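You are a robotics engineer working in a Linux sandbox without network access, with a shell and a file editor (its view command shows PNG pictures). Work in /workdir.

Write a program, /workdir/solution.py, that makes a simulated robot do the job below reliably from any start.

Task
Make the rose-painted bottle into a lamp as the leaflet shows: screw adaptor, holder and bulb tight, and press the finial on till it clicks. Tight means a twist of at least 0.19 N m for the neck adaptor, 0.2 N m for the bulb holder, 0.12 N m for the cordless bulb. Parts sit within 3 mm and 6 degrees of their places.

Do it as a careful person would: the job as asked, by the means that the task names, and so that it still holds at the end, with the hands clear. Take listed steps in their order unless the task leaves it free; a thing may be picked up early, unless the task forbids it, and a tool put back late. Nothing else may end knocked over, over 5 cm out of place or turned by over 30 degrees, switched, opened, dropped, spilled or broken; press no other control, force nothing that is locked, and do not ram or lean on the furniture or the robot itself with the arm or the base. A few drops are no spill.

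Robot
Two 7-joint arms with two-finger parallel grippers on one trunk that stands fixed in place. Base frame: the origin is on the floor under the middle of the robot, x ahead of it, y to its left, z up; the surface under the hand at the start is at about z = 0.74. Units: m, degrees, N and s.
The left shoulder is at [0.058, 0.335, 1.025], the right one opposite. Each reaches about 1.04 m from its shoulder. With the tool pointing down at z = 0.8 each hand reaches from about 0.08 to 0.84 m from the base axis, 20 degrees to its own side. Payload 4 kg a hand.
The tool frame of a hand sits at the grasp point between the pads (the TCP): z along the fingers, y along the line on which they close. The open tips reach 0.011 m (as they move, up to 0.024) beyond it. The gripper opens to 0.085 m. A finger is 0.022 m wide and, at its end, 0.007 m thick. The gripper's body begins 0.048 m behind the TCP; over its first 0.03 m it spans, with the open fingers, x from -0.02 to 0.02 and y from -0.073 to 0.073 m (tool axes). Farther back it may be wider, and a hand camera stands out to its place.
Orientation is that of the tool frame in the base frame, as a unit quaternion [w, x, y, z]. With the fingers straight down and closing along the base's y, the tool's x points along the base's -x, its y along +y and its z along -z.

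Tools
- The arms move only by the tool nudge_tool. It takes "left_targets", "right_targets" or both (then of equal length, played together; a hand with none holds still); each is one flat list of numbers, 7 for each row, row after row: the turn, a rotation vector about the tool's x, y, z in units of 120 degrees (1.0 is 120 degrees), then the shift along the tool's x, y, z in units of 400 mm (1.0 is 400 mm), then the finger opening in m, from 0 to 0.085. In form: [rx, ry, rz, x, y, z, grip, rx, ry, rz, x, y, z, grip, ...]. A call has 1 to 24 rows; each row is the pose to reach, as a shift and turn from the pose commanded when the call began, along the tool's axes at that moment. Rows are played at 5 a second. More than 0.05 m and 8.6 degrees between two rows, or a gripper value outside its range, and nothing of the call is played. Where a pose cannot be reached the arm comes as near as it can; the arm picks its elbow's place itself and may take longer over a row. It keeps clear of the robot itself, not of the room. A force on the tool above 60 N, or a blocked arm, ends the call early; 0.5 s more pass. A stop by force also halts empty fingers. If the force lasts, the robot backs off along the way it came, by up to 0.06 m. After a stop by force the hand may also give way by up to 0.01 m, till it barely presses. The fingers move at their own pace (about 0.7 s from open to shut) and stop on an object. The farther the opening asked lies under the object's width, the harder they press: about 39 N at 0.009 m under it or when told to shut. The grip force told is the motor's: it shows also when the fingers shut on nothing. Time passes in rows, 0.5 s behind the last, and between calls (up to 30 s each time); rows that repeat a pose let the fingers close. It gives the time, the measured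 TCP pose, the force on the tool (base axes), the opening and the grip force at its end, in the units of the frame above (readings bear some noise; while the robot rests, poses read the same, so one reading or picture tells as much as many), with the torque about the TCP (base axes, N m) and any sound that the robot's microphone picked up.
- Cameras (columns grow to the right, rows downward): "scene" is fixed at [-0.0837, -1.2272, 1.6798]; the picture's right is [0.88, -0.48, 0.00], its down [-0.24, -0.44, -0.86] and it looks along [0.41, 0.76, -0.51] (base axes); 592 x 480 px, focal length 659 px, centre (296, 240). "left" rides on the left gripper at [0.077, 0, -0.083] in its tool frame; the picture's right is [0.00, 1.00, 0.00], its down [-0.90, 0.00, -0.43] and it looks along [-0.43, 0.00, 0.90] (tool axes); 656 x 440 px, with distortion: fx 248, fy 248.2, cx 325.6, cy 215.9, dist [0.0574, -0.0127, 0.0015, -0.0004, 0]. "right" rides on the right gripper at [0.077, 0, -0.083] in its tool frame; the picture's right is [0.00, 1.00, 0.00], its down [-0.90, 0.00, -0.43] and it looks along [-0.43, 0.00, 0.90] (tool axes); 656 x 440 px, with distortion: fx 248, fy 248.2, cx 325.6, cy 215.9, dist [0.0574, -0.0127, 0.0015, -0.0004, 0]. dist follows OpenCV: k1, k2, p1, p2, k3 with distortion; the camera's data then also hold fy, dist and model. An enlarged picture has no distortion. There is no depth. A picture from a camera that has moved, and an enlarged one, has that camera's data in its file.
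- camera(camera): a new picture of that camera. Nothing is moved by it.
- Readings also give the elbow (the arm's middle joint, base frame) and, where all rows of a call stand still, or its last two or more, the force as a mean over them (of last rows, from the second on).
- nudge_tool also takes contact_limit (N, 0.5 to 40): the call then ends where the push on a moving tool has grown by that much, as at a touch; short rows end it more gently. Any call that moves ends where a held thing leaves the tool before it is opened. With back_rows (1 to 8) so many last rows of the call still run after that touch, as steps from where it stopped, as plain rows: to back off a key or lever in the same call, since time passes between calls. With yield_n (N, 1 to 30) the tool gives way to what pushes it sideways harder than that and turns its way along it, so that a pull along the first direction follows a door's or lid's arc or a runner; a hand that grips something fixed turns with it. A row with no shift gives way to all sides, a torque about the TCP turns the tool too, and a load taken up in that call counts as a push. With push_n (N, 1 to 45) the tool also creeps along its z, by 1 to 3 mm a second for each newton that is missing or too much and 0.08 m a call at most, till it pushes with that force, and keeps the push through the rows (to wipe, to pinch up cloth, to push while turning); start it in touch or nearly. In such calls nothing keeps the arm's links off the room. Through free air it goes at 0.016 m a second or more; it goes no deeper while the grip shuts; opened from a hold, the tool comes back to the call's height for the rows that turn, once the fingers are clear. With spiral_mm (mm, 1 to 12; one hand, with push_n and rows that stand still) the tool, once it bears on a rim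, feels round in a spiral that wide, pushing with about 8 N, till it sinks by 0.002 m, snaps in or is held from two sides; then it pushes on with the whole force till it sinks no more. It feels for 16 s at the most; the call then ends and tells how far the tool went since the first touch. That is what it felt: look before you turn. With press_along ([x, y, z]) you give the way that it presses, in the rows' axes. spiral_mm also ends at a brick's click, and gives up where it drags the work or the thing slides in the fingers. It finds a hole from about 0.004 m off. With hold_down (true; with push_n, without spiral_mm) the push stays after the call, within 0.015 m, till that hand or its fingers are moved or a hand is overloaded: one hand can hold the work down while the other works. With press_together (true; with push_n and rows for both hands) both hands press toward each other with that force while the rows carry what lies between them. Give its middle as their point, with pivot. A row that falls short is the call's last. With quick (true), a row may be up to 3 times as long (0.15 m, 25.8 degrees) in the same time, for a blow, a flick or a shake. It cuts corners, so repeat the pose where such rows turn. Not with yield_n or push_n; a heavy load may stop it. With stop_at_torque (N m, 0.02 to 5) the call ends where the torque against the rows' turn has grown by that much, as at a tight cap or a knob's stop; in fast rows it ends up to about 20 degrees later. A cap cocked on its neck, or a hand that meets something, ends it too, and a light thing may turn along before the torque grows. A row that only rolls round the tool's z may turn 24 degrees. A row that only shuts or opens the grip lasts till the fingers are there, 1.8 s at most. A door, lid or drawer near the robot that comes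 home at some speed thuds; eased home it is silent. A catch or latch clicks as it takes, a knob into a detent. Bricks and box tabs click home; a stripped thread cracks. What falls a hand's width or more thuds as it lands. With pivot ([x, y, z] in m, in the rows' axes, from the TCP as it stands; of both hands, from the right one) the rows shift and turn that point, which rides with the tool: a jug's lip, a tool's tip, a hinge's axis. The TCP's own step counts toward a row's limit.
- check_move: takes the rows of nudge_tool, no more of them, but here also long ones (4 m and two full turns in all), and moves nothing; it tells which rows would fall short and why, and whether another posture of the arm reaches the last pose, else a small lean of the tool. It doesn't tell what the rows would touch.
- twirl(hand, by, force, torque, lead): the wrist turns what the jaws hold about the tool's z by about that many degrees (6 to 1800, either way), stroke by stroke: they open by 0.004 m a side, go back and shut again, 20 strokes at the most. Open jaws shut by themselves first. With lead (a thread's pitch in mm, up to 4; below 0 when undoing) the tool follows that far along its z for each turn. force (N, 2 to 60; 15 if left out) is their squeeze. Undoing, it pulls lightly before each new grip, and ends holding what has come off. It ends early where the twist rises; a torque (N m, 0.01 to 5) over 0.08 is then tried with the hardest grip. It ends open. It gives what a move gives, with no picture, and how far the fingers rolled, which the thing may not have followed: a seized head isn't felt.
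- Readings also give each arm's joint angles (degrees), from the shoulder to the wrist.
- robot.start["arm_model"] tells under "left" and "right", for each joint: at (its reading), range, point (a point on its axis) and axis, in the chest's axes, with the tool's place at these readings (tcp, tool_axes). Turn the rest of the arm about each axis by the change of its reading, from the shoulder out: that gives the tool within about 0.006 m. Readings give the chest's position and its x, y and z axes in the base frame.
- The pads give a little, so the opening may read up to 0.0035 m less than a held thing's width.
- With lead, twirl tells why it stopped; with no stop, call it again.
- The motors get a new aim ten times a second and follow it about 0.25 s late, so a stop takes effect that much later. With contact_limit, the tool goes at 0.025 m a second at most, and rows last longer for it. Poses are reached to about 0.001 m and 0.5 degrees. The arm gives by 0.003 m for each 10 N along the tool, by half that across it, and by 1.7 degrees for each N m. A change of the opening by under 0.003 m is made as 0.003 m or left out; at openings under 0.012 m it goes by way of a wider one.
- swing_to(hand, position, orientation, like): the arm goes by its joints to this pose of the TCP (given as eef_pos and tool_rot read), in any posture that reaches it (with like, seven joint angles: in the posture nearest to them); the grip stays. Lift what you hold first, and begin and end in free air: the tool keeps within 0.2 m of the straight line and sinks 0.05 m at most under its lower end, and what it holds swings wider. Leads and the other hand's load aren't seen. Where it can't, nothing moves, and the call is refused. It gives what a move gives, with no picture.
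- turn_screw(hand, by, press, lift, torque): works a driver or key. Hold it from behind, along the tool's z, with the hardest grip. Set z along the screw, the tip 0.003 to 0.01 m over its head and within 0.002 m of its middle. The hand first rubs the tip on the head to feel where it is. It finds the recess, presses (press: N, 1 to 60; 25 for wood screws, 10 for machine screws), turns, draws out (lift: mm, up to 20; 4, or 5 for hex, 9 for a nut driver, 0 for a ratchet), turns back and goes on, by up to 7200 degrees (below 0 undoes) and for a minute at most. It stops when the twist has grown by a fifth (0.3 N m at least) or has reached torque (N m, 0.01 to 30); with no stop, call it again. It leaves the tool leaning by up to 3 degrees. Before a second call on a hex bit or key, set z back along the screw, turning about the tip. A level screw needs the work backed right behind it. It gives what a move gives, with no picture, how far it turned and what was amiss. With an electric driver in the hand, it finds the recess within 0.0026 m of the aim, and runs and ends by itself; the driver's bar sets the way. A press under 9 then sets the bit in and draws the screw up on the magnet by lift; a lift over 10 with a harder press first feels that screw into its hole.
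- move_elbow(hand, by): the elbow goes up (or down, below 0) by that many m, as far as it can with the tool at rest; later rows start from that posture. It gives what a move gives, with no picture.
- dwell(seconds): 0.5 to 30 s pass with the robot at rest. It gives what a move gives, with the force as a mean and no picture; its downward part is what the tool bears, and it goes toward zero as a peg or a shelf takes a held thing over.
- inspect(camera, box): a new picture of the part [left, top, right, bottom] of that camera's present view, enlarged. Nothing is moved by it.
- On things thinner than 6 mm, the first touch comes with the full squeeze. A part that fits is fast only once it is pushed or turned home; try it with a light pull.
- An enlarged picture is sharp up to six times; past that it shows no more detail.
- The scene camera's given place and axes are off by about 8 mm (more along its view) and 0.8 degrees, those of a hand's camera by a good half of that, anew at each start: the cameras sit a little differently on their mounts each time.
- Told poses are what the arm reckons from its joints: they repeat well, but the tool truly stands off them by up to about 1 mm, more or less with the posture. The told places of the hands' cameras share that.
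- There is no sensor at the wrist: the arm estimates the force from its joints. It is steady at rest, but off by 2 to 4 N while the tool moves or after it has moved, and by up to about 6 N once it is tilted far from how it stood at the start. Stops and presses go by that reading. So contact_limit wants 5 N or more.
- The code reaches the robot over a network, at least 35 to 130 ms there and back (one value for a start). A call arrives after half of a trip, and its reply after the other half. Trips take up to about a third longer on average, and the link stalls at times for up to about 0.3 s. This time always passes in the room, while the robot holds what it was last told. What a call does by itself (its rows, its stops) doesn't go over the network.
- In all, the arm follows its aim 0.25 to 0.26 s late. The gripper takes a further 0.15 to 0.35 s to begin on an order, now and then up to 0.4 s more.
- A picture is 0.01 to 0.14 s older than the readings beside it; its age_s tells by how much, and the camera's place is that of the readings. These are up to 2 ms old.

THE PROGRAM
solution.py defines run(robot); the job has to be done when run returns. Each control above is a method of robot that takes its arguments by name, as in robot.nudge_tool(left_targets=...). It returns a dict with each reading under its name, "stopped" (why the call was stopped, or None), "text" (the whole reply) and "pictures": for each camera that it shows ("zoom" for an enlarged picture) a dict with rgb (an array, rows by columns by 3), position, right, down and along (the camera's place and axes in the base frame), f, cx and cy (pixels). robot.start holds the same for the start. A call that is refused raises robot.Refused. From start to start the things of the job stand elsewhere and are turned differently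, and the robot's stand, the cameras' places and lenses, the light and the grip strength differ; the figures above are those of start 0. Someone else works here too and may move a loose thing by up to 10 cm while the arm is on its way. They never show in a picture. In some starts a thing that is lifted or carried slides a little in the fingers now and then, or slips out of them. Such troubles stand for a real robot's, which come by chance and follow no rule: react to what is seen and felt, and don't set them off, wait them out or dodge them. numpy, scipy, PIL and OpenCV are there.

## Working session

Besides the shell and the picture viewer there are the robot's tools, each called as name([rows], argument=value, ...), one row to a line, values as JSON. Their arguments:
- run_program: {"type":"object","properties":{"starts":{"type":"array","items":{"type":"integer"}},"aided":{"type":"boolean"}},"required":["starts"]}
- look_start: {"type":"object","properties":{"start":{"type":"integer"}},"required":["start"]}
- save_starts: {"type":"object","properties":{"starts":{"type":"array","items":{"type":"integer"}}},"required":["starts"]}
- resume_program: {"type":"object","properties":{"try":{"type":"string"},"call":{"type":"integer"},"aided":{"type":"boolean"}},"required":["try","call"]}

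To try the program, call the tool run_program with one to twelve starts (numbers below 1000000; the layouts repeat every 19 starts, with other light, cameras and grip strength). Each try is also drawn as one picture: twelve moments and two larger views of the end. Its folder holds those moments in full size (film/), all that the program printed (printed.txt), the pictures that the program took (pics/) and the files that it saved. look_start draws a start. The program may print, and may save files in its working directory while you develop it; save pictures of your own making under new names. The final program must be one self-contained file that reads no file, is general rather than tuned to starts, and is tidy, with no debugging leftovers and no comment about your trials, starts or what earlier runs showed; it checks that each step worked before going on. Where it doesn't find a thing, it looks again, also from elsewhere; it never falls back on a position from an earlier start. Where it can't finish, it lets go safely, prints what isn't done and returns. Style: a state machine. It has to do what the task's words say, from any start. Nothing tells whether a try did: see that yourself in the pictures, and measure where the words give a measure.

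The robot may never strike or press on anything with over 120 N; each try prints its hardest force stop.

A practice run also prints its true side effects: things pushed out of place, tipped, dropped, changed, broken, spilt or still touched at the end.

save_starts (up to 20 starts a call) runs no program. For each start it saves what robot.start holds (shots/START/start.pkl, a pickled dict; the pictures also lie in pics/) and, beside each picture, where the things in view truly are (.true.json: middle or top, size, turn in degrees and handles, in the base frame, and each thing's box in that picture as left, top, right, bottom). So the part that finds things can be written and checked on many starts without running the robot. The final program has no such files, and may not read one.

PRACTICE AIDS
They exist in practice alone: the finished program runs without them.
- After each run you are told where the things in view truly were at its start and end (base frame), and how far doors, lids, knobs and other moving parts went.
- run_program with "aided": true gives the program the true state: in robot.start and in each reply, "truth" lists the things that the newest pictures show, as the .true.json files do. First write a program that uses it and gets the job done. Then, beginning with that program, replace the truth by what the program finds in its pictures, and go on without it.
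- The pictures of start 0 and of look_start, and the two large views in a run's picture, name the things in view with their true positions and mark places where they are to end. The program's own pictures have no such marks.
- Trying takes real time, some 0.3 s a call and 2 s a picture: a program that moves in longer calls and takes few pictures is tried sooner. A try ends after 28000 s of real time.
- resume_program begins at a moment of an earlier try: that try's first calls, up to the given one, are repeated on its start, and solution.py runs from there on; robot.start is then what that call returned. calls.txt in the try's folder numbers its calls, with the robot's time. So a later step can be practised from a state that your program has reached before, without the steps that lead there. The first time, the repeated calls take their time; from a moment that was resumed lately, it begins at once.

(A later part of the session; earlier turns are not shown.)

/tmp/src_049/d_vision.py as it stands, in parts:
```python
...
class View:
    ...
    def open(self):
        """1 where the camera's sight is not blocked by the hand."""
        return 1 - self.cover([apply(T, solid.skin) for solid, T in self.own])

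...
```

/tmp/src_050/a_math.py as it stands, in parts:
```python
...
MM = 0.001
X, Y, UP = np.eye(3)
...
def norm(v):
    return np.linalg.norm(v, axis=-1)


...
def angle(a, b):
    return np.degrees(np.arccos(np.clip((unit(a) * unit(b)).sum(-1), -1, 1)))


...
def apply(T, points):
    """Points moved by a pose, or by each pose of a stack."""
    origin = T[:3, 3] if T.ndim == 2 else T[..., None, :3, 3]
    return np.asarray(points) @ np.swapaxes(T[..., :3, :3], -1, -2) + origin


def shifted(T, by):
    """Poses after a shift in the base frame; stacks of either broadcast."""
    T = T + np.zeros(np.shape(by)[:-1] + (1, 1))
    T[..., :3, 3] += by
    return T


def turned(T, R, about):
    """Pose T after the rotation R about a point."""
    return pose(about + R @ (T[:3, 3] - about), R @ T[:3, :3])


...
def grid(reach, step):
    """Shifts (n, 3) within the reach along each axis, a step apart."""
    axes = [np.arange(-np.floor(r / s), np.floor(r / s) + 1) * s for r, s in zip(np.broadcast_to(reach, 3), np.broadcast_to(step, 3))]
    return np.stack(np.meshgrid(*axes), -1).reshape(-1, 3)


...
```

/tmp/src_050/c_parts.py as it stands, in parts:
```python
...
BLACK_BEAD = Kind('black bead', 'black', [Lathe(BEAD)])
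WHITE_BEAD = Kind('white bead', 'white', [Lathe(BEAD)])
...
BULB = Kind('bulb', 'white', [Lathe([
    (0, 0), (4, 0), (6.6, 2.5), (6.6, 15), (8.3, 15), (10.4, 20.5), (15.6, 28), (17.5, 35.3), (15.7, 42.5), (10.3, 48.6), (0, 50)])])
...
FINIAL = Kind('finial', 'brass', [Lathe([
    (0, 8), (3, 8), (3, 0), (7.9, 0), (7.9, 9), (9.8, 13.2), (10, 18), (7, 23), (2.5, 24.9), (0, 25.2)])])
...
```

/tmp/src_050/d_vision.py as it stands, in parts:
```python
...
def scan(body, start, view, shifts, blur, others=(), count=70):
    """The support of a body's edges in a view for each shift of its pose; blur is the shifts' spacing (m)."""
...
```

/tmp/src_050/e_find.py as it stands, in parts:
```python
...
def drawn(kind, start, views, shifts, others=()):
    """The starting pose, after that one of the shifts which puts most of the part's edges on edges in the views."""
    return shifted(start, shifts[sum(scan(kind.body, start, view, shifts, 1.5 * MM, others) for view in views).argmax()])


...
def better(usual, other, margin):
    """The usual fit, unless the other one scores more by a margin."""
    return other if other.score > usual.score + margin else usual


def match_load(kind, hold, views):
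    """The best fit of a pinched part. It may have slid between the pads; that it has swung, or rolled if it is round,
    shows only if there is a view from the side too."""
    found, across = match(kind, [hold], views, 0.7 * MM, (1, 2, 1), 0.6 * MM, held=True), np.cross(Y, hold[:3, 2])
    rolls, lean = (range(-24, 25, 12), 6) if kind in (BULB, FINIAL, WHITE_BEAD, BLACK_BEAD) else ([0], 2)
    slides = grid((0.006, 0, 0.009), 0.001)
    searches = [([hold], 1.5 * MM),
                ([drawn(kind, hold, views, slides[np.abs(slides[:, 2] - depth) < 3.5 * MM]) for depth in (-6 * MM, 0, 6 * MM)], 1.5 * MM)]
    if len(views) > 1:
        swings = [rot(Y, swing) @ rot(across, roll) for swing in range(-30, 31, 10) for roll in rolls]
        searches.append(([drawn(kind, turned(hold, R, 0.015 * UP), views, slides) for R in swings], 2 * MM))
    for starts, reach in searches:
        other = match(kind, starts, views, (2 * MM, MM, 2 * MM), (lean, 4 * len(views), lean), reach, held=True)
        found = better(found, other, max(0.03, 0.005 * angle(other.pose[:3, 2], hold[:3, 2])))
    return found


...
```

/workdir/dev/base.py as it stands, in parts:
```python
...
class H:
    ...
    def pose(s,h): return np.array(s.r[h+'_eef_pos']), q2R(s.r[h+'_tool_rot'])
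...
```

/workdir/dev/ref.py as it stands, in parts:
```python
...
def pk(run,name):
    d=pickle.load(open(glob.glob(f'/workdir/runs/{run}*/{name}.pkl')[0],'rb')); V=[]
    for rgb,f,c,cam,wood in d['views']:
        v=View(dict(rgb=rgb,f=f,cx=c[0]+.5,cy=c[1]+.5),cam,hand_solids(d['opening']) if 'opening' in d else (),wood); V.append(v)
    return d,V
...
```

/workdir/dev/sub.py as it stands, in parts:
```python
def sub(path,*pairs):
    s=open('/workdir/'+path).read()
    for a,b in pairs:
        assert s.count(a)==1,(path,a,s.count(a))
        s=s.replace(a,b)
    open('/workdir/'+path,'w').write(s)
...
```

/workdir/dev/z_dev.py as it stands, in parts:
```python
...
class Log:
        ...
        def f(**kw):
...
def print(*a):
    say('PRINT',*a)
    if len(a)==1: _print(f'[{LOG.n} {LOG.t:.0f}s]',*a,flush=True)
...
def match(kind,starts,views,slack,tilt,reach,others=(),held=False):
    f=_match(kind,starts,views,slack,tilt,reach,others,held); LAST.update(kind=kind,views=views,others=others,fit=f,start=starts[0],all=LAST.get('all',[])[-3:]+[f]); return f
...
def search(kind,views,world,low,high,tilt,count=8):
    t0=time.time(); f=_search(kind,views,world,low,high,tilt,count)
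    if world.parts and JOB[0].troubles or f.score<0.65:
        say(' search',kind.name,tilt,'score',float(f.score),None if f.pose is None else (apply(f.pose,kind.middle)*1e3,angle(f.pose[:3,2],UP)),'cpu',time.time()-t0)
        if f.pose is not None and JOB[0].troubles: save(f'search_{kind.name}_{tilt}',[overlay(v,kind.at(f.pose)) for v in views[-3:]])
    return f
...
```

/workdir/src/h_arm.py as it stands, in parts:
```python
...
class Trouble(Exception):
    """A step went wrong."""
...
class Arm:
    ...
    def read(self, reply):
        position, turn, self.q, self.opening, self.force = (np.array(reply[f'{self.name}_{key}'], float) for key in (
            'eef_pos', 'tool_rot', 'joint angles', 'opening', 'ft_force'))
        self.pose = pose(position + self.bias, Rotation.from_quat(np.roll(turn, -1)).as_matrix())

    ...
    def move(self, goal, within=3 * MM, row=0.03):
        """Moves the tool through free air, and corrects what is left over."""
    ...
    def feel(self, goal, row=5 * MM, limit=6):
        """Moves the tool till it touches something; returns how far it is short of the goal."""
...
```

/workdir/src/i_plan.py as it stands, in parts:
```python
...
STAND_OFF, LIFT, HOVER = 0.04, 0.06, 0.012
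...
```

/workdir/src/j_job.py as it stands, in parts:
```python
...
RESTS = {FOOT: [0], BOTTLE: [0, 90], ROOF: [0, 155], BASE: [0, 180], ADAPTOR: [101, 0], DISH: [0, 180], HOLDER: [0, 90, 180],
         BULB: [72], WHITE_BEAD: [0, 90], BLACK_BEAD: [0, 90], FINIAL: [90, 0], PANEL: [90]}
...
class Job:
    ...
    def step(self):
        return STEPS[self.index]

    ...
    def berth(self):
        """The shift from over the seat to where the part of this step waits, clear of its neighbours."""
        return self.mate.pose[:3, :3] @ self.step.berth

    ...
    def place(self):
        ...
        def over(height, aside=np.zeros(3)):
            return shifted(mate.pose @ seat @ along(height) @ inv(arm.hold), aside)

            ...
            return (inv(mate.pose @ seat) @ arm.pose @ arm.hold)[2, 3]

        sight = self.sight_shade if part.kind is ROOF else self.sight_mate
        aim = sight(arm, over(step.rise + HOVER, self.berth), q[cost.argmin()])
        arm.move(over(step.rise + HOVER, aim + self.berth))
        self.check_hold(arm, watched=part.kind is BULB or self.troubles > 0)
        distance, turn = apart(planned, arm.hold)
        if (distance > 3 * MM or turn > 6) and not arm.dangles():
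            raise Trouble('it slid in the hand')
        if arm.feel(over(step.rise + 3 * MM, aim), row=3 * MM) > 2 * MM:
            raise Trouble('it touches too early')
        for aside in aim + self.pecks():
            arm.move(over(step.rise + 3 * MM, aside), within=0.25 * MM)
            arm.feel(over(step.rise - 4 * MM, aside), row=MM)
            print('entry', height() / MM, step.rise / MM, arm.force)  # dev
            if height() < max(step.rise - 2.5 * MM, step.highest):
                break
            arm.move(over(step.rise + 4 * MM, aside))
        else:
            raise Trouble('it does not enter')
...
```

```bash
cd /workdir && cat dev/ev.py dev/holds.py dev/build.py; ls runs/*/h*.pkl | wc -l; sed -n 285,347p src/h_arm.py; nproc
```

```text
exec(open('/workdir/dev/ref.py').read())
import re,inspect as I_
def cases(run):
    """(call, state snapshot name, arm name, line) for two-view fits in pick/place"""
    d=glob.glob(f'/workdir/runs/{run}*')[0]; snaps=sorted(os.path.basename(f) for f in glob.glob(d+'/s*.snap')); arm=None; state=None
    for l in open(d+'/log.txt'):
        m=re.match(r'\[(\d+) \d+s\] == (\w+) (\d+)',l)
        if m: state=f's{int(m[1]):04d}_{m[3]}_{m[2]}.snap'
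        m=re.search(r' way .*? (left|right) cost',l)
        if m: arm=m[1]
        m=re.match(r'\[(\d+) \d+s\]  (fit|hold) ([a-z ]+) (\d) score (\S+)',l)
        if m and state in snaps: yield int(m[1]),state,arm,m[2],m[3],int(m[4]),l
def views_at(run,call,job,arm,n,own=None):
    F=sorted(glob.glob(f'/workdir/runs/{run}*/pics/*_zoom.png'),key=lambda f:int(os.path.basename(f).split('_')[0])); I=inspects(run,0,9999); k=I.index(call); V=[]
    for f in F[k-n+1:k+1]:
        p=loadpic(f[:-4]); tool=told(p)@inv(MOUNT); V.append(View(p,tool@arm.mount,moved(own or arm.own(),tool),arm.wood))
    return V
import sys,glob,re,numpy as np
for f in sorted(sum((glob.glob(f'/workdir/runs/{r}*/log.txt') for r in sys.argv[1:]),[])):
    n=0
    for l in open(f):
        m=re.match(r'\[(\d+) .*\]  hold (.*) score (\S+) (\d+) moved \[(.*?)\] turned \[(.*?)\] o (\S+)',l)
        if 'DROPPED' in l or 'heard' in l and 'snap' not in l: print(f.split('/')[-2],l[:90].strip())
        if m:
            n+=1; d=np.array(m[5].split(),float); t=np.array(m[6].split(),float)
            if float(m[3])<0.62 or np.linalg.norm(d)>1.5 or np.linalg.norm(t)>2.5: print(f.split('/')[-2],m[1],m[2],m[3],d,t,m[7])
"""build.py [final] [snap=PATH] [x=FILE] [stop=INDEX,STATE] [set=CODE]"""
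import sys,glob,base64
a=dict((x.split('=',1)+[''])[:2] for x in sys.argv[1:])
s='\n\n'.join(open(f).read().rstrip('\n')+'\n' for f in sorted(glob.glob('/workdir/src/*.py')))
if 'final' in a: s=''.join(l for l in s.splitlines(True) if not l.rstrip().endswith('# dev'))
else:
    s+=open('/workdir/dev/z_dev.py').read()
    if 'snap' in a:
        f=glob.glob(a['snap']); assert len(f)==1,f
        s+=f"\nSNAP=pickle.loads(zlib.decompress(base64.b64decode({base64.b64encode(open(f[0],'rb').read())!r})))\n"; print(f[0])
    else: s+='\nSNAP=None\n'
    if 'x' in a: s+=open(a['x']).read()
    if 'stop' in a: i,n=a['stop'].split(','); s+=f"\nSTOP_AT=({i},{n!r})\n"
    if 'set' in a: s+='\n'+a['set']+'\n'
open('/workdir/solution.py','w').write(s); compile(s,'solution.py','exec'); print(len(s.split('\n')),'lines')
375
        """Goes round all obstacles to a tool pose, in the manner of a posture."""
        q, room = self.chain.inverse(goal, *self.chain.manner(like))
        q = q if room > 1 else like
        line = np.array([between(self.pose, goal, share) for share in np.linspace(0, 1, 9)])
        if np.abs(q - self.q).max() < 45:
            room = self.hand_room(line)
            if self.reaches(line, self.q).all() and (room > np.minimum(room[[0, -1]].min(0) - MM, self.MARGIN)).all():
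                return self.move(goal)
        route = self.route(q)
        stops = [stop for a, b in zip(route, route[1:]) for stop in self.pieces(a, b)]
        for stop in stops:
            self.swing(stop, goal if stop is stops[-1] else None)

    def swing(self, q, T=None):
        """Goes by the joints to a posture, or to a tool pose near it; in two halves if the whole is refused."""
        T = self.chain.forward(q)[0] if T is None else T
        try:
            stopped = self.call('swing_to', hand=self.name, position=(T[:3, 3] - self.bias).tolist(), like=q.tolist(),
                                orientation=np.roll(Rotation.from_matrix(T[:3, :3]).as_quat(), 1).tolist())['stopped']
        except self.robot.Refused:
            if np.abs(q - self.q).max() < 25:
                return self.move(T)
            self.swing((self.q + q) / 2)
            return self.swing(q, T)
        self.heed(stopped)

    def go_to_best(self, tools, costs=0):
        """Travels to the most convenient of several tool poses."""
        q, cost = self.postures(tools[:, None])
        room = self.hand_room(tools).min(-1)
        cost = cost + costs + np.where(room > 0.01, 5 * ramp(-room, -2 * self.MARGIN, 0), np.inf)
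        if not np.isfinite(cost.min()):
            raise self.failure('cannot reach there')
        self.travel(tools[cost.argmin()], q[cost.argmin()])

    def park(self, aside=0.52):
        """Takes the arm out of the other one's way."""
        place = np.array([0.33, aside * self.side, 1.1])
        if norm(self.pose[:3, 3] - place) > 0.05:
            self.go_to_best(np.array([pose(place, rot(UP, yaw) @ DOWN) for yaw in range(0, 360, 20)]))

    def face(self, point, rays, costs):
        """Brings the camera to where its wide view has a point in the middle, at the end of one of the rays."""
        sight, spins = unit(MOUNT[:3, :3] @ (0, -0.25, 1)), [rot(UP, yaw) @ DOWN for yaw in range(0, 360, 30)]
        tools = [pose(point - ray, align(R @ sight, ray) @ R) @ pose(-MOUNT[:3, 3]) for ray in rays for R in spins]
        self.go_to_best(np.array(tools), np.repeat(costs, len(spins)))

    def overlook(self, point, height):
        """A wide view of the table round a point, from about this far above it."""
        ways = list(itertools.product((0, 0.1), (-15, 0, 15, 30, 45)))
        out = unit(flat(point - self.chain.shoulder))
        self.face(point, [(height + higher) * (np.tan(np.radians(lean)) * out - UP) for higher, lean in ways],
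                  [(lean / 25) ** 2 + 30 * higher for higher, lean in ways])
        return self.look()

    def side_views(self, points):
        """Two views of the points from the side, at about a right angle to each other."""
        middle, rays, views = points.mean(0), self.SIDE_RAYS, []
        for _ in range(2):
            alike = sum(unit(flat(rays)) @ unit(flat(middle - view.camera[:3, 3])) for view in views)
            self.face(middle, rays, np.zeros(len(rays)) + 8 * alike ** 2)
            views.append(self.look(points))
        return views
2
```

```bash
cd /workdir && grep -h " hold " runs/053_start*/log.txt | awk '{print}' | python -c "
import sys,re
import numpy as np
for l in sys.stdin:
    m=re.search(r'score (\S+) (\d+) moved \[(.*?)\]',l)
    if not m: print(l.strip()); continue
    d=np.array([float(x) for x in m.group(3).split()])
    if float(m.group(1))<0.7 or np.linalg.norm(d)>2: print(l.strip()[:200])
"
```

```text
[95 139s]  hold neck adaptor 1 score 0.76 109 moved [-4.12 -0.09  0.91] turned [ 0.   -1.65 -0.26] o 34.3 middle [26.35  0.01 13.21]
[623 1190s]  hold panel 1 score 0.76 59 moved [-2.91  0.05  5.79] turned [ 0.06 -0.49 -0.03] o 2.7 middle [-12.65  -0.04  52.15]
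[759 1368s]  hold roof 1 score 0.82 85 moved [-0.26  0.04  3.55] turned [-0.01 -0.66 -2.52] o 21.5 middle [-0.67  0.07 28.15]
[459 823s]  hold bulb 2 score 0.66 260 moved [ 0.18 -0.05 -0.1 ] turned [0.02 0.08 0.07] o 34.4 middle [-8.42 -0.07 19.92]
[447 849s]  hold bulb 2 score 0.67 260 moved [-0.99 -0.63  1.2 ] turned [0.28 0.94 2.48] o 34.4 middle [-10.09  -0.63  21.44]
[97 149s]  hold neck adaptor 1 score 0.83 102 moved [-1.86 -0.06  1.04] turned [-0.1  -0.97 -0.13] o 34.4 middle [28.8   0.01  5.25]
[324 544s]  hold shade base 1 score 0.31 58 moved [ 3.35 -0.11 -3.48] turned [-0.52 -0.7   0.35] o 9.6 middle [ 3.35 36.14 17.66]
[338 564s]  hold shade base 2 score 0.33 103 moved [ -0.67   0.13 -10.34] turned [ 0.85 20.31  0.66] o 9.6 middle [-0.67 36.38 10.8 ]
[352 582s]  hold shade base 2 score 0.24 95 moved [ 5.86 -0.22 -5.39] turned [ 0.39 -9.21  0.23] o 9.6 middle [ 5.86 36.03 15.75]
[365 600s]  hold shade base 2 score 0.29 97 moved [-2.34  0.54 -9.14] turned [ 0.08 19.34  0.3 ] o 9.6 middle [-2.34 36.79 12.01]
[379 618s]  hold shade base 2 score 0.32 95 moved [ -0.99   0.01 -10.16] turned [ 0.94 19.86  0.72] o 9.6 middle [-0.99 36.26 10.98]
[546 992s]  hold bulb 2 score 0.62 260 moved [-0.01  0.07  0.26] turned [ 0.02 -0.11  0.04] o 34.4 middle [-8.96  0.13 20.29]
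[786 1440s]  hold roof 1 score 0.92 102 moved [-0.62 -0.01  2.21] turned [ 0.04 -0.14  0.12] o 21.6 middle [-2.82 -0.04 28.55]
[501 978s]  hold bulb 2 score 0.62 207 moved [-1.67  0.61  0.91] turned [-1.59  2.31 -3.02] o 34.0 middle [-11.59   0.74  15.32]
[514 996s]  hold bulb 2 score 0.65 187 moved [-0.05  1.03 -0.45] turned [-2.31 -1.47 -5.29] o 33.5 middle [-11.64   1.77  14.86]
[527 1015s]  hold bulb 2 score 0.64 211 moved [-0.53  0.14  0.41] turned [-0.04 -0.12 -0.21] o 33.5 middle [-12.16   1.91  15.27]
[654 1374s]  hold panel 1 score 0.85 65 moved [1.1  0.03 5.31] turned [-0.03  0.11  0.14] o 2.7 middle [-7.78  0.09 51.31]
[667 1389s]  hold panel 2 score 0.85 184 moved [-2.24 -0.02  2.  ] turned [ 0.03  1.48 -0.23] o 2.7 middle [-10.02   0.06  53.31]
[85 129s]  hold neck adaptor 1 score 0.69 106 moved [ 0.5  -0.01  0.3 ] turned [ 0.01  0.98 -0.03] o 34.9 middle [30.93 -0.01 26.69]
[97 142s]  hold neck adaptor 1 score 0.68 114 moved [-1.54 -0.03  1.69] turned [ 0.08 -0.95 -0.23] o 34.9 middle [29.39 -0.04 28.37]
[376 585s]  hold shade base 1 score 0.69 62 moved [ 0.08 -0.18 -0.07] turned [0.23 0.23 0.03] o 9.7 middle [  0.08 -36.43  21.08]
[694 1250s]  hold panel 1 score 0.84 74 moved [1.28 0.18 4.76] turned [-0.27 -1.63 -0.05] o 2.8 middle [ 1.04  0.04 51.6 ]
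[706 1264s]  hold panel 2 score 0.69 221 moved [-1.69 -0.1   2.26] turned [-0.16  1.92 -0.02] o 2.8 middle [-0.65 -0.06 53.86]
[745 1316s]  hold roof 1 score 0.87 90 moved [-0.97 -0.03  7.31] turned [-0.09 -0.51  2.89] o 21.6 middle [-0.97 -0.03 31.54]
[784 1367s]  hold DROPPED 0.0
[437 789s]  hold bulb 2 score 0.69 268 moved [-0.34  0.11  0.57] turned [-0.01 -0.   -0.08] o 34.4 middle [-9.88  0.25 15.68]
[196 354s]  hold black bead 1 score 0.95 136 moved [-1.89  0.04 -1.34] turned [ 0.56 -0.81 -0.35] o 26.8 middle [-5.89  0.04 19.95]
[279 469s]  hold black bead 1 score 0.84 134 moved [ 2.07 -0.06  0.88] turned [ 0.6   3.21 -0.24] o 26.8 middle [-1.93 -0.06 22.17]
[325 521s]  hold shade base 1 score 0.86 50 moved [-0.    0.11  5.16] turned [-0.42 -0.05  0.03] o 9.7 middle [ -0.   -36.14  26.31]
[464 851s]  hold bulb 2 score 0.67 258 moved [-0.29 -0.03 -0.6 ] turned [-0.04  1.35 -0.02] o 34.4 middle [-8.31 -0.12 19.75]
[542 1077s]  hold panel 1 score 0.92 113 moved [-0.07 -0.    3.26] turned [-0.06 -0.06  0.05] o 2.9 middle [-0.39  0.05 49.95]
[633 1191s]  hold panel 1 score 0.8 108 moved [ 1.95 -0.03 -0.48] turned [0.04 0.43 0.11] o 2.9 middle [ 1.64 -0.03 46.84]
[685 1264s]  hold panel 2 score 0.87 222 moved [-2.25  0.05  9.72] turned [ 0.03 -0.2  -0.08] o 2.9 middle [-0.64  0.   56.54]
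```

```bash
cd /workdir && cat dev/ref.py && cat dev/hc.py | head -40 && grep -n "GRIPS = " -B30 -A25 src/i_plan.py | head -90
```

```text
exec(open('/workdir/dev/prof.py').read())
def pk(run,name):
    d=pickle.load(open(glob.glob(f'/workdir/runs/{run}*/{name}.pkl')[0],'rb')); V=[]
    for rgb,f,c,cam,wood in d['views']:
        v=View(dict(rgb=rgb,f=f,cx=c[0]+.5,cy=c[1]+.5),cam,hand_solids(d['opening']) if 'opening' in d else (),wood); V.append(v)
    return d,V
import zlib
def snap(run,pat): return pickle.loads(zlib.decompress(open(sorted(glob.glob(f'/workdir/runs/{run}*/{pat}'))[0],'rb').read()))
def raw(run,k,hand,S=None):
    S=S or snap(run,'s*.snap'); a=S['arms'][hand=='left']
    p=loadpic(sorted(glob.glob(f'/workdir/runs/{run}*/pics/*zoom.png'))[k][:-4]); return View(p,told(p)@inv(MOUNT)@a['mount'],(),a['wood'])
class Fake:
    Refused=KeyError
    def __init__(s,start): s.start=start
ALL=GRIPS+[s.thread.grip for s in STEPS if s.thread]+[STEADY_GRIP]+PRESS_GRIPS+SHIFT_GRIPS
def restore(job,d):
    W=job.world
    if 'helper' in d:
        for i,a in enumerate(d['arms']): a['asked']=a['grip']; a['grip']=d['grip']+(d['grip']>10) if a['part'] is not None else None
        for p,v in zip(W.parts,d['parts']):
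            if v['pose'] is not None and p.kind in(PANEL,BASE): v['pose']=v['pose']@pose(R=rot(UP,90))
        d['parts'][-1]['mounted']=True; d['missing']=None
    vars(job).update(d['plain']); job.arm=job.arms[d['arm'] or 0]; W.board=d['board']; job.missing=None if d['missing'] is None else W.parts[d['missing']]
    solid=np.arange(W.CELLS[2])<d['heights'][...,None]; W.field=(ndimage.distance_transform_edt(~solid)-ndimage.distance_transform_edt(solid))*W.STEP
    for p,v in zip(W.parts,d['parts']): vars(p).update(v)
    for a,v in zip(job.arms,d['arms']): vars(a).update(v); a.part=None if v['part'] is None else W.parts[v['part']]; a.grip=None if v['grip'] is None else ALL[v['grip']]
def job_of(run,pat):
    d=snap(run,pat); job=Job(Fake(d['start'])); restore(job,d); return job
def callview(run,call,job=None,hand=None):
    """the View of inspect call number `call`"""
    F=sorted(glob.glob(f'/workdir/runs/{run}*/pics/*_zoom.png'),key=lambda f:int(os.path.basename(f).split('_')[0])); I=inspects(run,0,9999); p=loadpic(F[I.index(call)-len(I)][:-4])
    snaps=sorted(glob.glob(f'/workdir/runs/{run}*/s*.snap')); job=job or job_of(run,os.path.basename([s for s in snaps if int(os.path.basename(s)[1:5])<call][-1]))
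    tool=told(p)@inv(MOUNT); a=job.arms[(hand or p['camera'])=='left'] if (hand or 'camera' in p) else job.arm
    return View(p,tool@a.mount,moved(a.own(),tool),a.wood)
def inspects(run,a,b): return [int(l.split()[0]) for l in open(glob.glob(f'/workdir/runs/{run}*/calls.txt')[0]) if 'inspect' in l and a<=int(l.split()[0])<=b]
exec(open('/workdir/dev/ev.py').read())
# cache own-camera hold looks: (run, call, kind, start hold, logged fit delta, view args)
C=[]
for run in ['038_start2','038_start3','038_start6','038_start9','039_start5','039_start7','039_start8','039_start10','039_start11','039_start12','039_start13','039_start28']:
    d=glob.glob(f'/workdir/runs/{run}*')[0]; F=sorted(glob.glob(d+'/pics/*_zoom.png'),key=lambda f:int(os.path.basename(f).split('_')[0])); I=inspects(run,0,9999)
    for call,state,hand,what,name,n,l in cases(run):
        if what!='hold' or n!=1: continue
        m=re.search(r'moved \[(.*?)\] turned \[(.*?)\] o (\S+)',l); dv,t=(np.array(m[k].split(),float) for k in (1,2))
        if 'pick' in state:
            nxt=glob.glob(d+f'/s{call:04d}_*_place.snap')
            if not nxt: continue
            job=job_of(run,os.path.basename(nxt[0])); arm=job.arm; k=arm.part.kind
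            H=shifted(turned(arm.hold,rot(t,-norm(t)),apply(arm.hold,k.middle)),-dv*MM)
        else:
            job=job_of(run,state); arm=job.arm; H=arm.hold
        C.append(dict(run=run,call=call,kind=name,first='pick' in state,start=H,d=dv,t=t,opening=float(m[3])*MM,pinch=arm.grip.point,pic=F[I.index(call)][:-4],mount=arm.mount,wood=arm.wood))
pickle.dump(C,open('/workdir/dev/holdcases.pkl','wb')); print(len(C))
2-
3-ROUND, SQUARE, TWO_WAYS = range(0, 360, 15), range(0, 360, 90), (0, 180)
4-ANY_TILT = range(-165, 181, 15)
5-STAND_OFF, LIFT, HOVER = 0.04, 0.06, 0.012
6-
7-
8-class Grip:
9-    """Ways to pinch a part at a point (mm): the width there, the opening to come with, how far the fingertips may go past
10-    the point, and the tool's tilts and yaws in the part's frame. A tilt above 0 puts the camera on top."""
11-
12-    def __init__(self, kind, point, width, opening, bites, tilts=ANY_TILT, yaws=ROUND, stand_off=STAND_OFF):
13-        self.kind, self.point, self.width, self.opening = kind, np.array(point) * MM, width * MM, opening * MM
14-        self.bites, self.tilts, self.yaws, self.stand_off = bites, tilts, yaws, stand_off
15-
16-    @functools.cached_property
17-    def choices(self):
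18-        """Tool poses in the part's frame (yaws, choices, 4, 4), and the cost and the tilt of each choice."""
19-        tools, costs, tilts = [], [], []
20-        for tilt, bite, aside in itertools.product(self.tilts, self.bites, (0, -4, 4)):
21-            R = rot(Y, tilt) @ DOWN
22-            tool = pose(self.point - R @ (aside * MM, 0, tip(self.width) - bite * MM), R)
23-            balls = np.concatenate([hand_balls(self.opening), hand_balls(self.width)[PAD_BALLS:]])
24-            path = pose(R=rot(UP, self.yaws[0])) @ np.array([tool @ along(-back) for back in (0, 0.015, 0.03)])
25-            if (clearance(self.kind.body, apply(path, balls[:, :3])) - balls[:, 3]).min() > 1.5 * MM:
26-                tools.append(tool)
27-                costs.append(1.5 * (1 - bite / max(self.bites)) ** 2 + 0.1 * abs(aside))
28-                tilts.append(tilt)
29-        return np.array([pose(R=rot(UP, yaw)) @ np.array(tools) for yaw in self.yaws]), np.array(costs), np.array(tilts)
30-
31-
32:GRIPS = [
33-    Grip(BOTTLE, (0, 0, 142), 26.5, 50, (18,), range(-30, 46, 15)),
34-    Grip(BOTTLE, (0, 0, 62), 58, 85, (12, 17, 22), (45, 60, 75, 90, 105, -60, -75, -90)),
35-    Grip(ADAPTOR, (0, 0, 8.5), 35, 49, (5, 8, 11)),
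36-    Grip(DISH, (0, 0, 5.5), 42, 54, (2, 3, 4.3)),
37-    Grip(BLACK_BEAD, (0, 0, 6.5), 29, 41, (2.5, 4, 5.3)),
38-    Grip(WHITE_BEAD, (0, 0, 6.5), 29, 41, (2.5, 4, 5.3)),
39-    Grip(BASE, (0, 36.25, 13), 9.5, 22, (3, 5, 7.5), yaws=SQUARE),
40-    Grip(BASE, (0, -36.25, 13), 9.5, 22, (3, 5, 7.5), yaws=SQUARE),
41-    Grip(HOLDER, (0, 0, 26), 30, 42, (4, 7, 10)),
42-    Grip(BULB, (0, 0, 35.3), 35, 48, (5, 8, 11)),
43-    Grip(PANEL, (0, 0, 79), 3, 17, (8, 12), yaws=(90, 270)),
44-    Grip(PANEL, (0, 0, 60), 64, 78, (0.7,), (90,), yaws=TWO_WAYS),
45-    Grip(ROOF, (0, 0, 28), 22, 36, (3, 5, 7.5)),
46-    Grip(FINIAL, (0, 0, 16), 20, 32, (2.5, 4, 6, 8)),
47-]
48-
49-
50-def hand_cost(world, tools, grip, without=()):
51-    """The cost of coming to each tool pose with the open hand and closing it there: 0 with ample room, infinite with none."""
52-    wide, shut = hand_balls(grip.opening), hand_balls(grip.width)[:PAD_BALLS]
53-    balls = np.concatenate([shut, wide] + [wide[PAD_BALLS - 8:] - (0, 0, back, 0) for back in (0.02, 0.04)])
54-    behind = np.maximum(tip(grip.width) - np.r_[shut[:, 2], wide[:, 2], np.tile(wide[PAD_BALLS - 8:, 2], 2)], 0)
55-    cost = np.full(len(tools), np.inf)
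56-    able = (world.room(apply(tools, shut[:, :3]), without) - shut[:, 3]).min(-1, initial=1) > 0.6 * MM
57-    centres = apply(tools[able], balls[:, :3])
```

```bash
cd /workdir && python dev/build.py >/dev/null && cat dev/prof.py | head -5 && cat dev/base.py | head -20 && cat > dev/ml.py <<'EOF'
exec(open('/workdir/dev/ev.py').read())
import time,sys
KINDS={k.name:k for k in RESTS}
def variant(kind, hold, views, depths=(-6,0,6), half=3.5, xr=0.006, zr=0.009):
    found, across = match(kind, [hold], views, 0.7 * MM, (1, 2, 1), 0.6 * MM, held=True), np.cross(Y, hold[:3, 2])
    slides = grid((xr, 0, zr), 0.001)
    searches = [([hold], 1.5 * MM),
                ([drawn(kind, hold, views, slides[np.abs(slides[:, 2] - depth*MM) < half * MM]) for depth in depths], 1.5 * MM)]
    for starts, reach in searches:
        other = match(kind, starts, views, (2 * MM, MM, 2 * MM), (6 if kind in (BULB, FINIAL, WHITE_BEAD, BLACK_BEAD) else 2, 4 * len(views), 6 if kind in (BULB, FINIAL, WHITE_BEAD, BLACK_BEAD) else 2), reach, held=True)
        found = better(found, other, max(0.03, 0.005 * angle(other.pose[:3, 2], hold[:3, 2])))
    return found
if __name__=='__main__':
    d,V=pk('053_start224','h0633'); k=KINDS[d['kind']]; H=d['start']
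    slides = grid((0.008, 0, 0.014), 0.001)
    s=scan(k.body,H,V[0],slides,1.5*MM)
    for i in np.argsort(-s)[:12]: print((slides[i]*1e3).round(),s[i].round(3))
    for name,kw in dict(old={},a=dict(depths=(-6,0,6,12),zr=0.014),b=dict(depths=(-8,-4,0,4,8,12),half=2.5,zr=0.014)).items():
        t=time.time(); f=variant(k,H,V,**kw); print(name,f.score,((apply(f.pose,k.middle)-apply(H,k.middle))*1e3).round(1),time.time()-t)
EOF
python dev/ml.py
```

```text
exec(open('/workdir/dev/off.py').read())
FIX={'right':fixT([-5.3,9.3,-0.7,-1.6,4.3,-6.0]),'left':fixT([0.9,-5.1,2.1,-3.5,1.0,-0.8])}
def V(n):
    p=loadpic(f'/workdir/runs/005_start0/pics/{n:03d}_zoom'); h='right' if n<44 else 'left'
    return View(p,told(p)@FIX[h])
import numpy as np, cv2, time
from scipy.spatial.transform import Rotation as Rot
np.set_printoptions(precision=4, suppress=True, linewidth=160)
def q2R(q): return Rot.from_quat([q[1],q[2],q[3],q[0]]).as_matrix()
def R2q(R):
    x,y,z,w=Rot.from_matrix(R).as_quat(); return [float(w),float(x),float(y),float(z)]
DOWN=np.diag([-1.,1,-1])
def Rx(a): return Rot.from_euler('x',a,degrees=True).as_matrix()
def Ry(a): return Rot.from_euler('y',a,degrees=True).as_matrix()
def Rz(a): return Rot.from_euler('z',a,degrees=True).as_matrix()
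CAM_P=np.array([0.077,0,-0.083]); CAM_A=np.array([-0.43,0,0.903])
class H:
    def __init__(s,robot):
        s.robot=robot; s.r=robot.start; s.grip={'left':0.085,'right':0.085}
    def pose(s,h): return np.array(s.r[h+'_eef_pos']), q2R(s.r[h+'_tool_rot'])
    def show(s,h,tag=''):
        r=s.r; print(tag,'t',r['t'],'p',r[h+'_eef_pos'],'F',r[h+'_ft_force'],'M',r[h+'_moment'],'o',r[h+'_opening'],'g',r[h+'_grip_force'],'q',r[h+'_joint angles'],'stop',r['stopped'], s.extra())
    def extra(s):
        return [l for l in s.r['text'].split('\n') if not l.startswith(('left_','right_','chest','t:')) and 'joints allow' not in l]
    def go(s,h,p,R=None,grip=None,step=0.04,rot=8,hold=0,**kw):
[-2. -0.  2.] 0.544
[-7. -0.  6.] 0.537
[-3. -0.  3.] 0.532
[-2. -0. 13.] 0.531
[-3. -0. 14.] 0.531
[-8. -0.  7.] 0.53
[-2. -0. 12.] 0.527
[-1. -0. 10.] 0.524
[-1. -0.  1.] 0.523
[-6. -0.  5.] 0.522
[ -3.  -0. -12.] 0.521
[-1. -0. 11.] 0.52
old 0.7956375784191083 [ 2.  -0.  -0.5] 0.10041570663452148
a 0.7956375784191083 [ 2.  -0.  -0.5] 0.09854626655578613
b 0.9496582706619102 [-0.2 -0.   9.2] 0.10170674324035645
```

```bash
cd /workdir && cat > dev/ml2.py <<'EOF'
__name__='x'
exec(open('/workdir/dev/ml.py').read())
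files=sorted(glob.glob('/workdir/runs/04[6-9]*/h*.pkl')+glob.glob('/workdir/runs/05*/h*.pkl'))
print(len(files))
def dense(kind,hold,views):
    starts=[shifted(hold,s) for s in grid((0.006,0,0.012),0.002) if s[2]>-0.007]
    lean=6 if kind in (BULB, FINIAL, WHITE_BEAD, BLACK_BEAD) else 2
    return max((match(kind,[s],views,(2*MM,MM,2*MM),(lean,4,lean),1.5*MM,held=True) for s in starts),key=lambda f:f.score)
for f in files:
    run,name=f.split('/')[-2],os.path.basename(f)[:-4]
    d,V=pk(run+'/../'+run,name) if False else pk(run,name); k=KINDS[d['kind']]; H=d['start']
    if len(V)>1: continue
    out=[]
    for nm,kw in dict(old={},b=dict(depths=(-8,-4,0,4,8,12),half=2.5,zr=0.014),c=dict(depths=(-6,-3,0,3,6,9,12),half=1.5,zr=0.014)).items():
        g=variant(k,H,V,**kw); out.append((nm,g))
    out.append(('dense',dense(k,H,V)))
    D=[((apply(g.pose,k.middle)-apply(H,k.middle))*1e3) for _,g in out]
    flag='' if max(norm(a-D[0]) for a in D)<1.2 else '<<<'
    if flag: print(run,name,k.name,' | '.join(f'{nm} {g.score:.2f} {a.round(1)}' for (nm,g),a in zip(out,D)),flag,flush=True)
EOF
time python dev/ml2.py
```

```text
175
046_start101 h0587 panel old 0.95 [ 5.1  0.2 -2.7] | b 0.95 [ 5.1  0.2 -2.7] | c 0.95 [ 5.1  0.2 -2.7] | dense 0.96 [4.  0.1 2.4] <<<
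046_start102 h0092 neck adaptor old 0.72 [-3.3  0.2  3.7] | b 0.73 [-4.9  0.2  5.2] | c 0.73 [-4.2  0.2  4.6] | dense 0.73 [-4.1  0.2  4.2] <<<
046_start108 h0094 neck adaptor old 0.69 [-2.   0.1  2.6] | b 0.74 [-5.6  0.1  5.2] | c 0.75 [-4.6  0.1  4.3] | dense 0.74 [-5.7  0.1  5.3] <<<
046_start109 h0595 panel old 0.81 [ 2.2 -0.3  4.3] | b 0.91 [ 0.6 -0.2  9.4] | c 0.92 [ 0.5 -0.2  9.5] | dense 0.93 [ 1.8 -0.2  8.5] <<<
046_start109 h0662 panel old 0.88 [ 0.2 -0.2  2.5] | b 0.88 [ 0.2 -0.2  2.5] | c 0.88 [ 0.2 -0.2  2.5] | dense 0.92 [ 2.1 -0.2  1. ] <<<
046_start109 h0774 finial old 0.89 [2.5 0.  3.9] | b 0.90 [2.7 0.  3.7] | c 0.90 [2.9 0.  3.3] | dense 0.90 [ 1.6 -0.   5.1] <<<
047_start110 h0477 bulb old 0.81 [ 1.4 -0.   1.1] | b 0.81 [ 1.6 -0.  -1. ] | c 0.81 [ 1.6 -0.  -1. ] | dense 0.81 [ 1.7 -0.  -0.9] <<<
047_start110 h0566 panel old 0.86 [ 4.1 -0.3 -2.1] | b 0.90 [1.5 0.  5.5] | c 0.87 [ 2.3 -0.1  3.3] | dense 0.90 [1.4 0.  5.7] <<<
047_start110 h0711 panel old 0.94 [-0.1 -0.   3.9] | b 0.85 [ 0.5 -0.2  0.2] | c 0.94 [-0.1 -0.   4. ] | dense 0.94 [-0.1 -0.   4. ] <<<
047_start115 h0618 panel old 0.93 [-0.  -0.   5.3] | b 0.93 [1.6 0.  3.9] | c 0.93 [-0.  -0.   5.3] | dense 0.93 [-0.1 -0.   5.5] <<<
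047_start123 h0624 panel old 0.89 [-0.6  0.5  4.5] | b 0.89 [-0.6  0.5  4.5] | c 0.89 [-0.6  0.5  4.5] | dense 0.86 [1.4 0.7 2.4] <<<
051_start207 h0664 panel old 0.90 [1.  0.  7.4] | b 0.94 [0.  0.1 6.6] | c 0.94 [1.7 0.2 5.1] | dense 0.94 [0.  0.1 6.6] <<<
053_start212 h0095 neck adaptor old 0.76 [-4.1 -0.1  0.9] | b 0.76 [-4.1 -0.1  0.9] | c 0.76 [-4.1 -0.1  0.9] | dense 0.78 [-3.9 -0.1 -0.4] <<<
053_start217 h0324 shade base old 0.28 [-0.1 -0.2 -0.1] | b 0.28 [-0.1 -0.2 -0.1] | c 0.28 [-0.1 -0.2 -0.1] | dense 0.35 [ 6.7 -0.2  0.3] <<<
053_start218 h0654 panel old 0.85 [1.1 0.  5.3] | b 0.88 [-0.9 -0.   7.4] | c 0.88 [-0.9 -0.   7.4] | dense 0.89 [-0.8 -0.   7.3] <<<
053_start220 h0097 neck adaptor old 0.68 [-1.5 -0.   1.7] | b 0.72 [-4.5 -0.1  4.5] | c 0.72 [-3.7 -0.1  4.2] | dense 0.72 [-2.3 -0.1  6.2] <<<
053_start224 h0633 panel old 0.80 [ 2.  -0.  -0.5] | b 0.95 [-0.2 -0.   9.2] | c 0.95 [-0.2 -0.   9.2] | dense 0.95 [-0.2 -0.   9.2] <<<
real	2m20.665s
user	2m18.767s
sys	0m0.541s
```

```bash
cd /workdir && dev/r.sh 053_start217 300 440 210 | grep -v "swing\|route" | head -70; grep -n "def grid" -A8 src/a_math.py
```

```text
[301 517s] PRINT entry 24.89 28.5 [-0.8  1.1  0.9]
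[303 521s] nudge_tool left STOP stopped in row 8 (left hand): [] [0.5905, -0.0261, 0.975] F [-1.7, -0.4, 0.6] M [0.15, -0.46, 0.05] o 0.03
[304 522s] nudge_tool left STOP stopped in row 4 (left hand): [] [0.5907, -0.0259, 0.9751] F [0.4, 0.4, 1.6] M [-0.03, -0.15, 0.1] o 0.03
[304 522s] PRINT rest 1.09 0.0 [0.4 0.4 1.6]
[306 524s] == check 5 black bead VmHWM:326 VmRSS:326
[308 526s]  fit black bead 1 score 0.86 133 moved [-0.11 -0.06  0.09] tilt 0.07 yaw -44.75 
[308 526s] PRINT check 0.86 [-0.04 -0.13  0.09] 0.07
[308 526s] == pick 6 shade base VmHWM:326 VmRSS:326
[308 526s]  way shade base left cost 0.13 lean 0.27 tilt 0.0 q [  7.  57. -24.  62.  22.  65.  58.]
[316 535s]  fit shade base 2 score 0.87 155 moved [0.57 0.23 0.1 ] tilt 0.34 yaw 2.05 
[316 535s]  way shade base left cost 0.08 lean 0.34 tilt 0.0 q [  6.  56. -24.  63.  22.  65.  58.]
[321 542s] PRINT grasp 9.6 [0.1 0.1 1.4]
[324 544s]  hold shade base 1 score 0.31 58 moved [ 3.35 -0.11 -3.48] turned [-0.52 -0.7   0.35] o 9.6 middle [ 3.35 36.14 17.66]
[324 544s] PRINT step 7: it is not seen in the hand
[324 544s] == place 6 shade base VmHWM:326 VmRSS:326
[332 556s]  fit neck adaptor 2 score 0.7 151 moved [-0.46 -0.08  0.47] tilt 0.09 yaw -45.14 
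[336 562s]  fit neck adaptor 1 score 0.82 104 moved [-2.21 -2.82 -1.22] tilt 0.04 yaw -44.76 
[338 564s]  hold shade base 2 score 0.33 103 moved [ -0.67   0.13 -10.34] turned [ 0.85 20.31  0.66] o 9.6 middle [-0.67 36.38 10.8 ]
[338 564s] PRINT step 7: it is not seen in the hand
[338 564s] == place 6 shade base VmHWM:326 VmRSS:326
[346 575s]  fit neck adaptor 2 score 0.75 147 moved [-0.01  0.04  0.19] tilt 0.04 yaw -44.87 
[350 581s]  fit neck adaptor 1 score 0.85 101 moved [-2.33 -2.39 -1.14] tilt 0.02 yaw -44.59 
[352 582s]  hold shade base 2 score 0.24 95 moved [ 5.86 -0.22 -5.39] turned [ 0.39 -9.21  0.23] o 9.6 middle [ 5.86 36.03 15.75]
[352 582s] PRINT step 7: it is not seen in the hand
[352 582s] == place 6 shade base VmHWM:326 VmRSS:326
[359 592s]  fit neck adaptor 2 score 0.74 144 moved [ 0.14 -0.14 -0.08] tilt 0.03 yaw -45.14 
[363 598s]  fit neck adaptor 1 score 0.85 103 moved [-2.24 -2.22 -1.09] tilt 0.06 yaw -44.35 
[365 600s]  hold shade base 2 score 0.29 97 moved [-2.34  0.54 -9.14] turned [ 0.08 19.34  0.3 ] o 9.6 middle [-2.34 36.79 12.01]
[365 600s] PRINT step 7: it is not seen in the hand
[365 600s] == place 6 shade base VmHWM:326 VmRSS:326
[373 610s]  fit neck adaptor 2 score 0.77 149 moved [-0.07  0.03  0.18] tilt 0.06 yaw -44.88 
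[377 617s]  fit neck adaptor 1 score 0.85 102 moved [-2.3  -2.35 -1.14] tilt 0.01 yaw -44.46 
[379 618s]  hold shade base 2 score 0.32 95 moved [ -0.99   0.01 -10.16] turned [ 0.94 19.86  0.72] o 9.6 middle [-0.99 36.26 10.98]
[379 618s] PRINT step 7: it is not seen in the hand
[379 618s] == set_down 6 shade base VmHWM:326 VmRSS:326
[382 628s] nudge_tool left STOP stopped in row 24 (left hand): [] [0.6234, 0.1681, 0.7787] F [-1.0, 1.7, -0.5] M [-0.16, -0.27, 0.01] o 0.01
[383 629s] nudge_tool left STOP stopped in row 3 (left hand): [] [0.6231, 0.1682, 0.7787] F [-0.5, 2.1, 1.3] M [-0.21, -0.23, -0.01] o 0.01
[385 632s] == pick 6 shade base VmHWM:326 VmRSS:326
[385 632s]  way shade base left cost 0.02 lean 0.0 tilt 0.0 q [  3.  53. -25.  72.  23.  60. -16.]
[393 641s]  fit shade base 2 score 0.0 137 moved [-0.79  0.12  0.08] tilt 0.0 yaw 75.23 
[393 641s] PRINT step 7: the shade base is not where it was
[393 641s] == find 6 shade base VmHWM:326 VmRSS:326
[402 650s]  search shade base 0 score 0.84 (array([639.68, 201.68, 757.66]), np.float64(0.21214998824515108))
[402 650s] == pick 6 shade base VmHWM:326 VmRSS:211
[402 650s]  way shade base left cost 0.06 lean 0.21 tilt 0.0 q [  4.  53. -25.  70.  22.  61. -16.]
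[409 658s]  fit shade base 2 score 0.85 135 moved [-0.14 -0.09  0.21] tilt 0.0 yaw 75.06 
[409 658s]  way shade base left cost 0.14 lean 0.0 tilt 0.0 q [  4.  53. -25.  70.  23.  61. -16.]
[414 665s] PRINT grasp 9.6 [0.6 0.4 1.8]
[417 667s]  hold shade base 1 score 0.84 62 moved [-1.08 -0.04  0.23] turned [ 0.31  0.22 -0.01] o 9.6 middle [ -1.08 -36.29  21.38]
[417 667s] == place 6 shade base VmHWM:326 VmRSS:211
[425 678s]  fit neck adaptor 2 score 0.88 141 moved [ 0.18  0.39 -0.1 ] tilt 0.03 yaw -44.22 
[429 688s]  fit neck adaptor 1 score 0.77 88 moved [-1.56 -3.01 -1.01] tilt 0.04 yaw -44.74 
[431 689s]  hold shade base 2 score 0.77 113 moved [0.01 0.18 0.06] turned [-0.27 -0.12 -0.02] o 9.6 middle [ -1.07 -36.11  21.44]
[437 697s] PRINT entry 10.99 15.5 [0.7 1.8 1.6]
[439 700s] nudge_tool left STOP stopped in row 8 (left hand): [] [0.556, -0.0366, 0.9935] F [-0.5, 0.8, 1.8] M [-0.05, -0.18, 0.14] o 0.01
[440 702s] nudge_tool left STOP stopped in row 6 (left hand): [] [0.5559, -0.0364, 0.9936] F [-0.5, 0.1, 2.1] M [0.05, -0.24, 0.07] o 0.01
[440 702s] PRINT rest 1.39 0.0 [-0.5  0.1  2.1]
123:def grid(reach, step):
124-    """Shifts (n, 3) within the reach along each axis, a step apart."""
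125-    axes = [np.arange(-np.floor(r / s), np.floor(r / s) + 1) * s for r, s in zip(np.broadcast_to(reach, 3), np.broadcast_to(step, 3))]
126-    return np.stack(np.meshgrid(*axes), -1).reshape(-1, 3)
127-
128-
129-def apart(A, B):
130-    """Distance (m) and angle (degrees) between two poses."""
131-    return norm(A[:3, 3] - B[:3, 3]), norm(rotvec(A[:3, :3].T @ B[:3, :3]))
```

```bash
cd /workdir && grep -l "not seen in the hand" runs/0[45]*/printed.txt; grep -h "step [0-9]*:" runs/04[67]*/printed.txt runs/05*/printed.txt | sed 's/.*step/step/' | sort | uniq -c | sort -rn
```

```text
runs/053_start217/printed.txt
      9 step 8: the bulb holder is not where it was
      9 step 11: it slid in the hand
      8 step 9: the bulb holder is not where it was
      7 step 9: it slid in the hand
      6 step 10: it slid in the hand
      5 step 7: it slid in the hand
      5 step 7: it is not seen in the hand
      5 step 12: it slid in the hand
      4 step 13: it slid in the hand
      3 step 5: the white bead is not where it was
      3 step 4: the black bead is not where it was
      3 step 3: the dish is not where it was
      3 step 2: it slid in the hand
      3 step 14: it slipped out of the hand
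      3 step 14: it slid in the hand
      3 step 12: it does not go home
      3 step 10: it does not enter
      2 step 9: the right arm finds no free way
      2 step 9: the bulb is not where it was
      2 step 8: the bulb holder is nowhere to be seen
      2 step 8: it slid in the hand
      2 step 7: the shade base is not where it was
      2 step 6: it slid in the hand
      2 step 5: the grasp missed
      2 step 1: it slipped out of the hand
      2 step 15: the left arm finds no free way
      2 step 14: the roof is not where it was
      2 step 13: it slipped out of the hand
      1 step 9: no way to set it down
      1 step 8: it slipped out of the hand
      1 step 7: it slipped out of the hand
      1 step 6: the right arm falls short
      1 step 6: the black bead is not where it was
      1 step 4: the grasp missed
      1 step 4: it slid in the hand
      1 step 2: the neck adaptor is not where it was
      1 step 2: it does not enter
      1 step 1: it slid in the hand
      1 step 1: it does not go home
      1 step 1: it does not enter
      1 step 15: the finial is not where it was
      1 step 15: it slipped out of the hand
      1 step 15: it slid in the hand
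      1 step 13: it does not enter
      1 step 12: it slipped out of the hand
      1 step 11: it does not enter
```

```bash
cd /workdir && python - <<'EOF'
exec(open('dev/sub.py').read())
sub('src/e_find.py',
("""    slides = grid((0.006, 0, 0.009), 0.001)
    searches = [([hold], 1.5 * MM),
                ([drawn(kind, hold, views, slides[np.abs(slides[:, 2] - depth) < 3.5 * MM]) for depth in (-6 * MM, 0, 6 * MM)], 1.5 * MM)]
""","""    bands = [grid((6 * MM, 0, 1.5 * MM), MM) + depth * MM * UP for depth in range(-6, 13, 3)]
    searches = [([hold], 1.5 * MM), ([drawn(kind, hold, views, band) for band in bands], 1.5 * MM)]
"""),
("drawn(kind, turned(hold, R, 0.015 * UP), views, slides) for R in swings","drawn(kind, turned(hold, R, 0.015 * UP), views, np.concatenate(bands)) for R in swings"))
sub('src/j_job.py',
("""            raise Trouble('it slid in the hand')
        if arm.feel(""","""            raise Trouble('it slid in the hand')
        if self.berth.any():
            arm.move(over(step.rise + HOVER, aim))
        if arm.feel("""))
EOF
cp -r /tmp/src_050 /tmp/src_050_keep 2>/dev/null; python dev/build.py && cat > dev/ml3.py <<'EOF'
__name__='x'
exec(open('/workdir/dev/ml.py').read())
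files=sorted(glob.glob('/workdir/runs/04[6-9]*/h*.pkl')+glob.glob('/workdir/runs/05*/h*.pkl'))
n=0
for f in files:
    run,name=f.split('/')[-2],os.path.basename(f)[:-4]
    d,V=pk(run,name); k=KINDS[d['kind']]; H=d['start']
    if len(V)>1:
        continue
    g=match_load(k,H,V); n+=1
    a,b=[(apply(T,k.middle)-apply(H,k.middle))*1e3 for T in (g.pose,d['pose'])]
    if norm(a-b)>1.2: print(run,name,k.name,len(V),round(g.score,2),a.round(1),'was',b.round(1),flush=True)
print(n)
EOF
python dev/ml3.py; grep -n "exec\|src" dev/off.py | head
```

```text
2181 lines
046_start102 h0092 neck adaptor 1 0.73 [-4.2  0.2  4.6] was [-3.3  0.2  3.7]
046_start108 h0094 neck adaptor 1 0.75 [-4.6  0.1  4.3] was [-2.   0.1  2.6]
046_start109 h0595 panel 1 0.92 [ 0.5 -0.2  9.5] was [ 2.2 -0.3  4.3]
047_start110 h0477 bulb 1 0.81 [ 1.6 -0.  -1. ] was [ 1.4 -0.   1.1]
047_start110 h0566 panel 1 0.87 [ 2.3 -0.1  3.3] was [ 4.1 -0.3 -2.1]
051_start207 h0664 panel 1 0.94 [1.7 0.2 5.1] was [1.  0.  7.4]
053_start217 h0324 shade base 1 0.28 [-0.1 -0.2 -0.1] was [ 3.3 -0.1 -3.5]
053_start218 h0654 panel 1 0.88 [-0.9 -0.   7.4] was [1.1 0.  5.3]
053_start220 h0097 neck adaptor 1 0.72 [-3.7 -0.1  4.2] was [-1.5 -0.   1.7]
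053_start224 h0633 panel 1 0.95 [-0.2 -0.   9.2] was [ 2.  -0.  -0.5]
66
2:for f in sorted(glob.glob('/workdir/src/*.py')): exec(compile(open(f).read(),f,'exec'))
```

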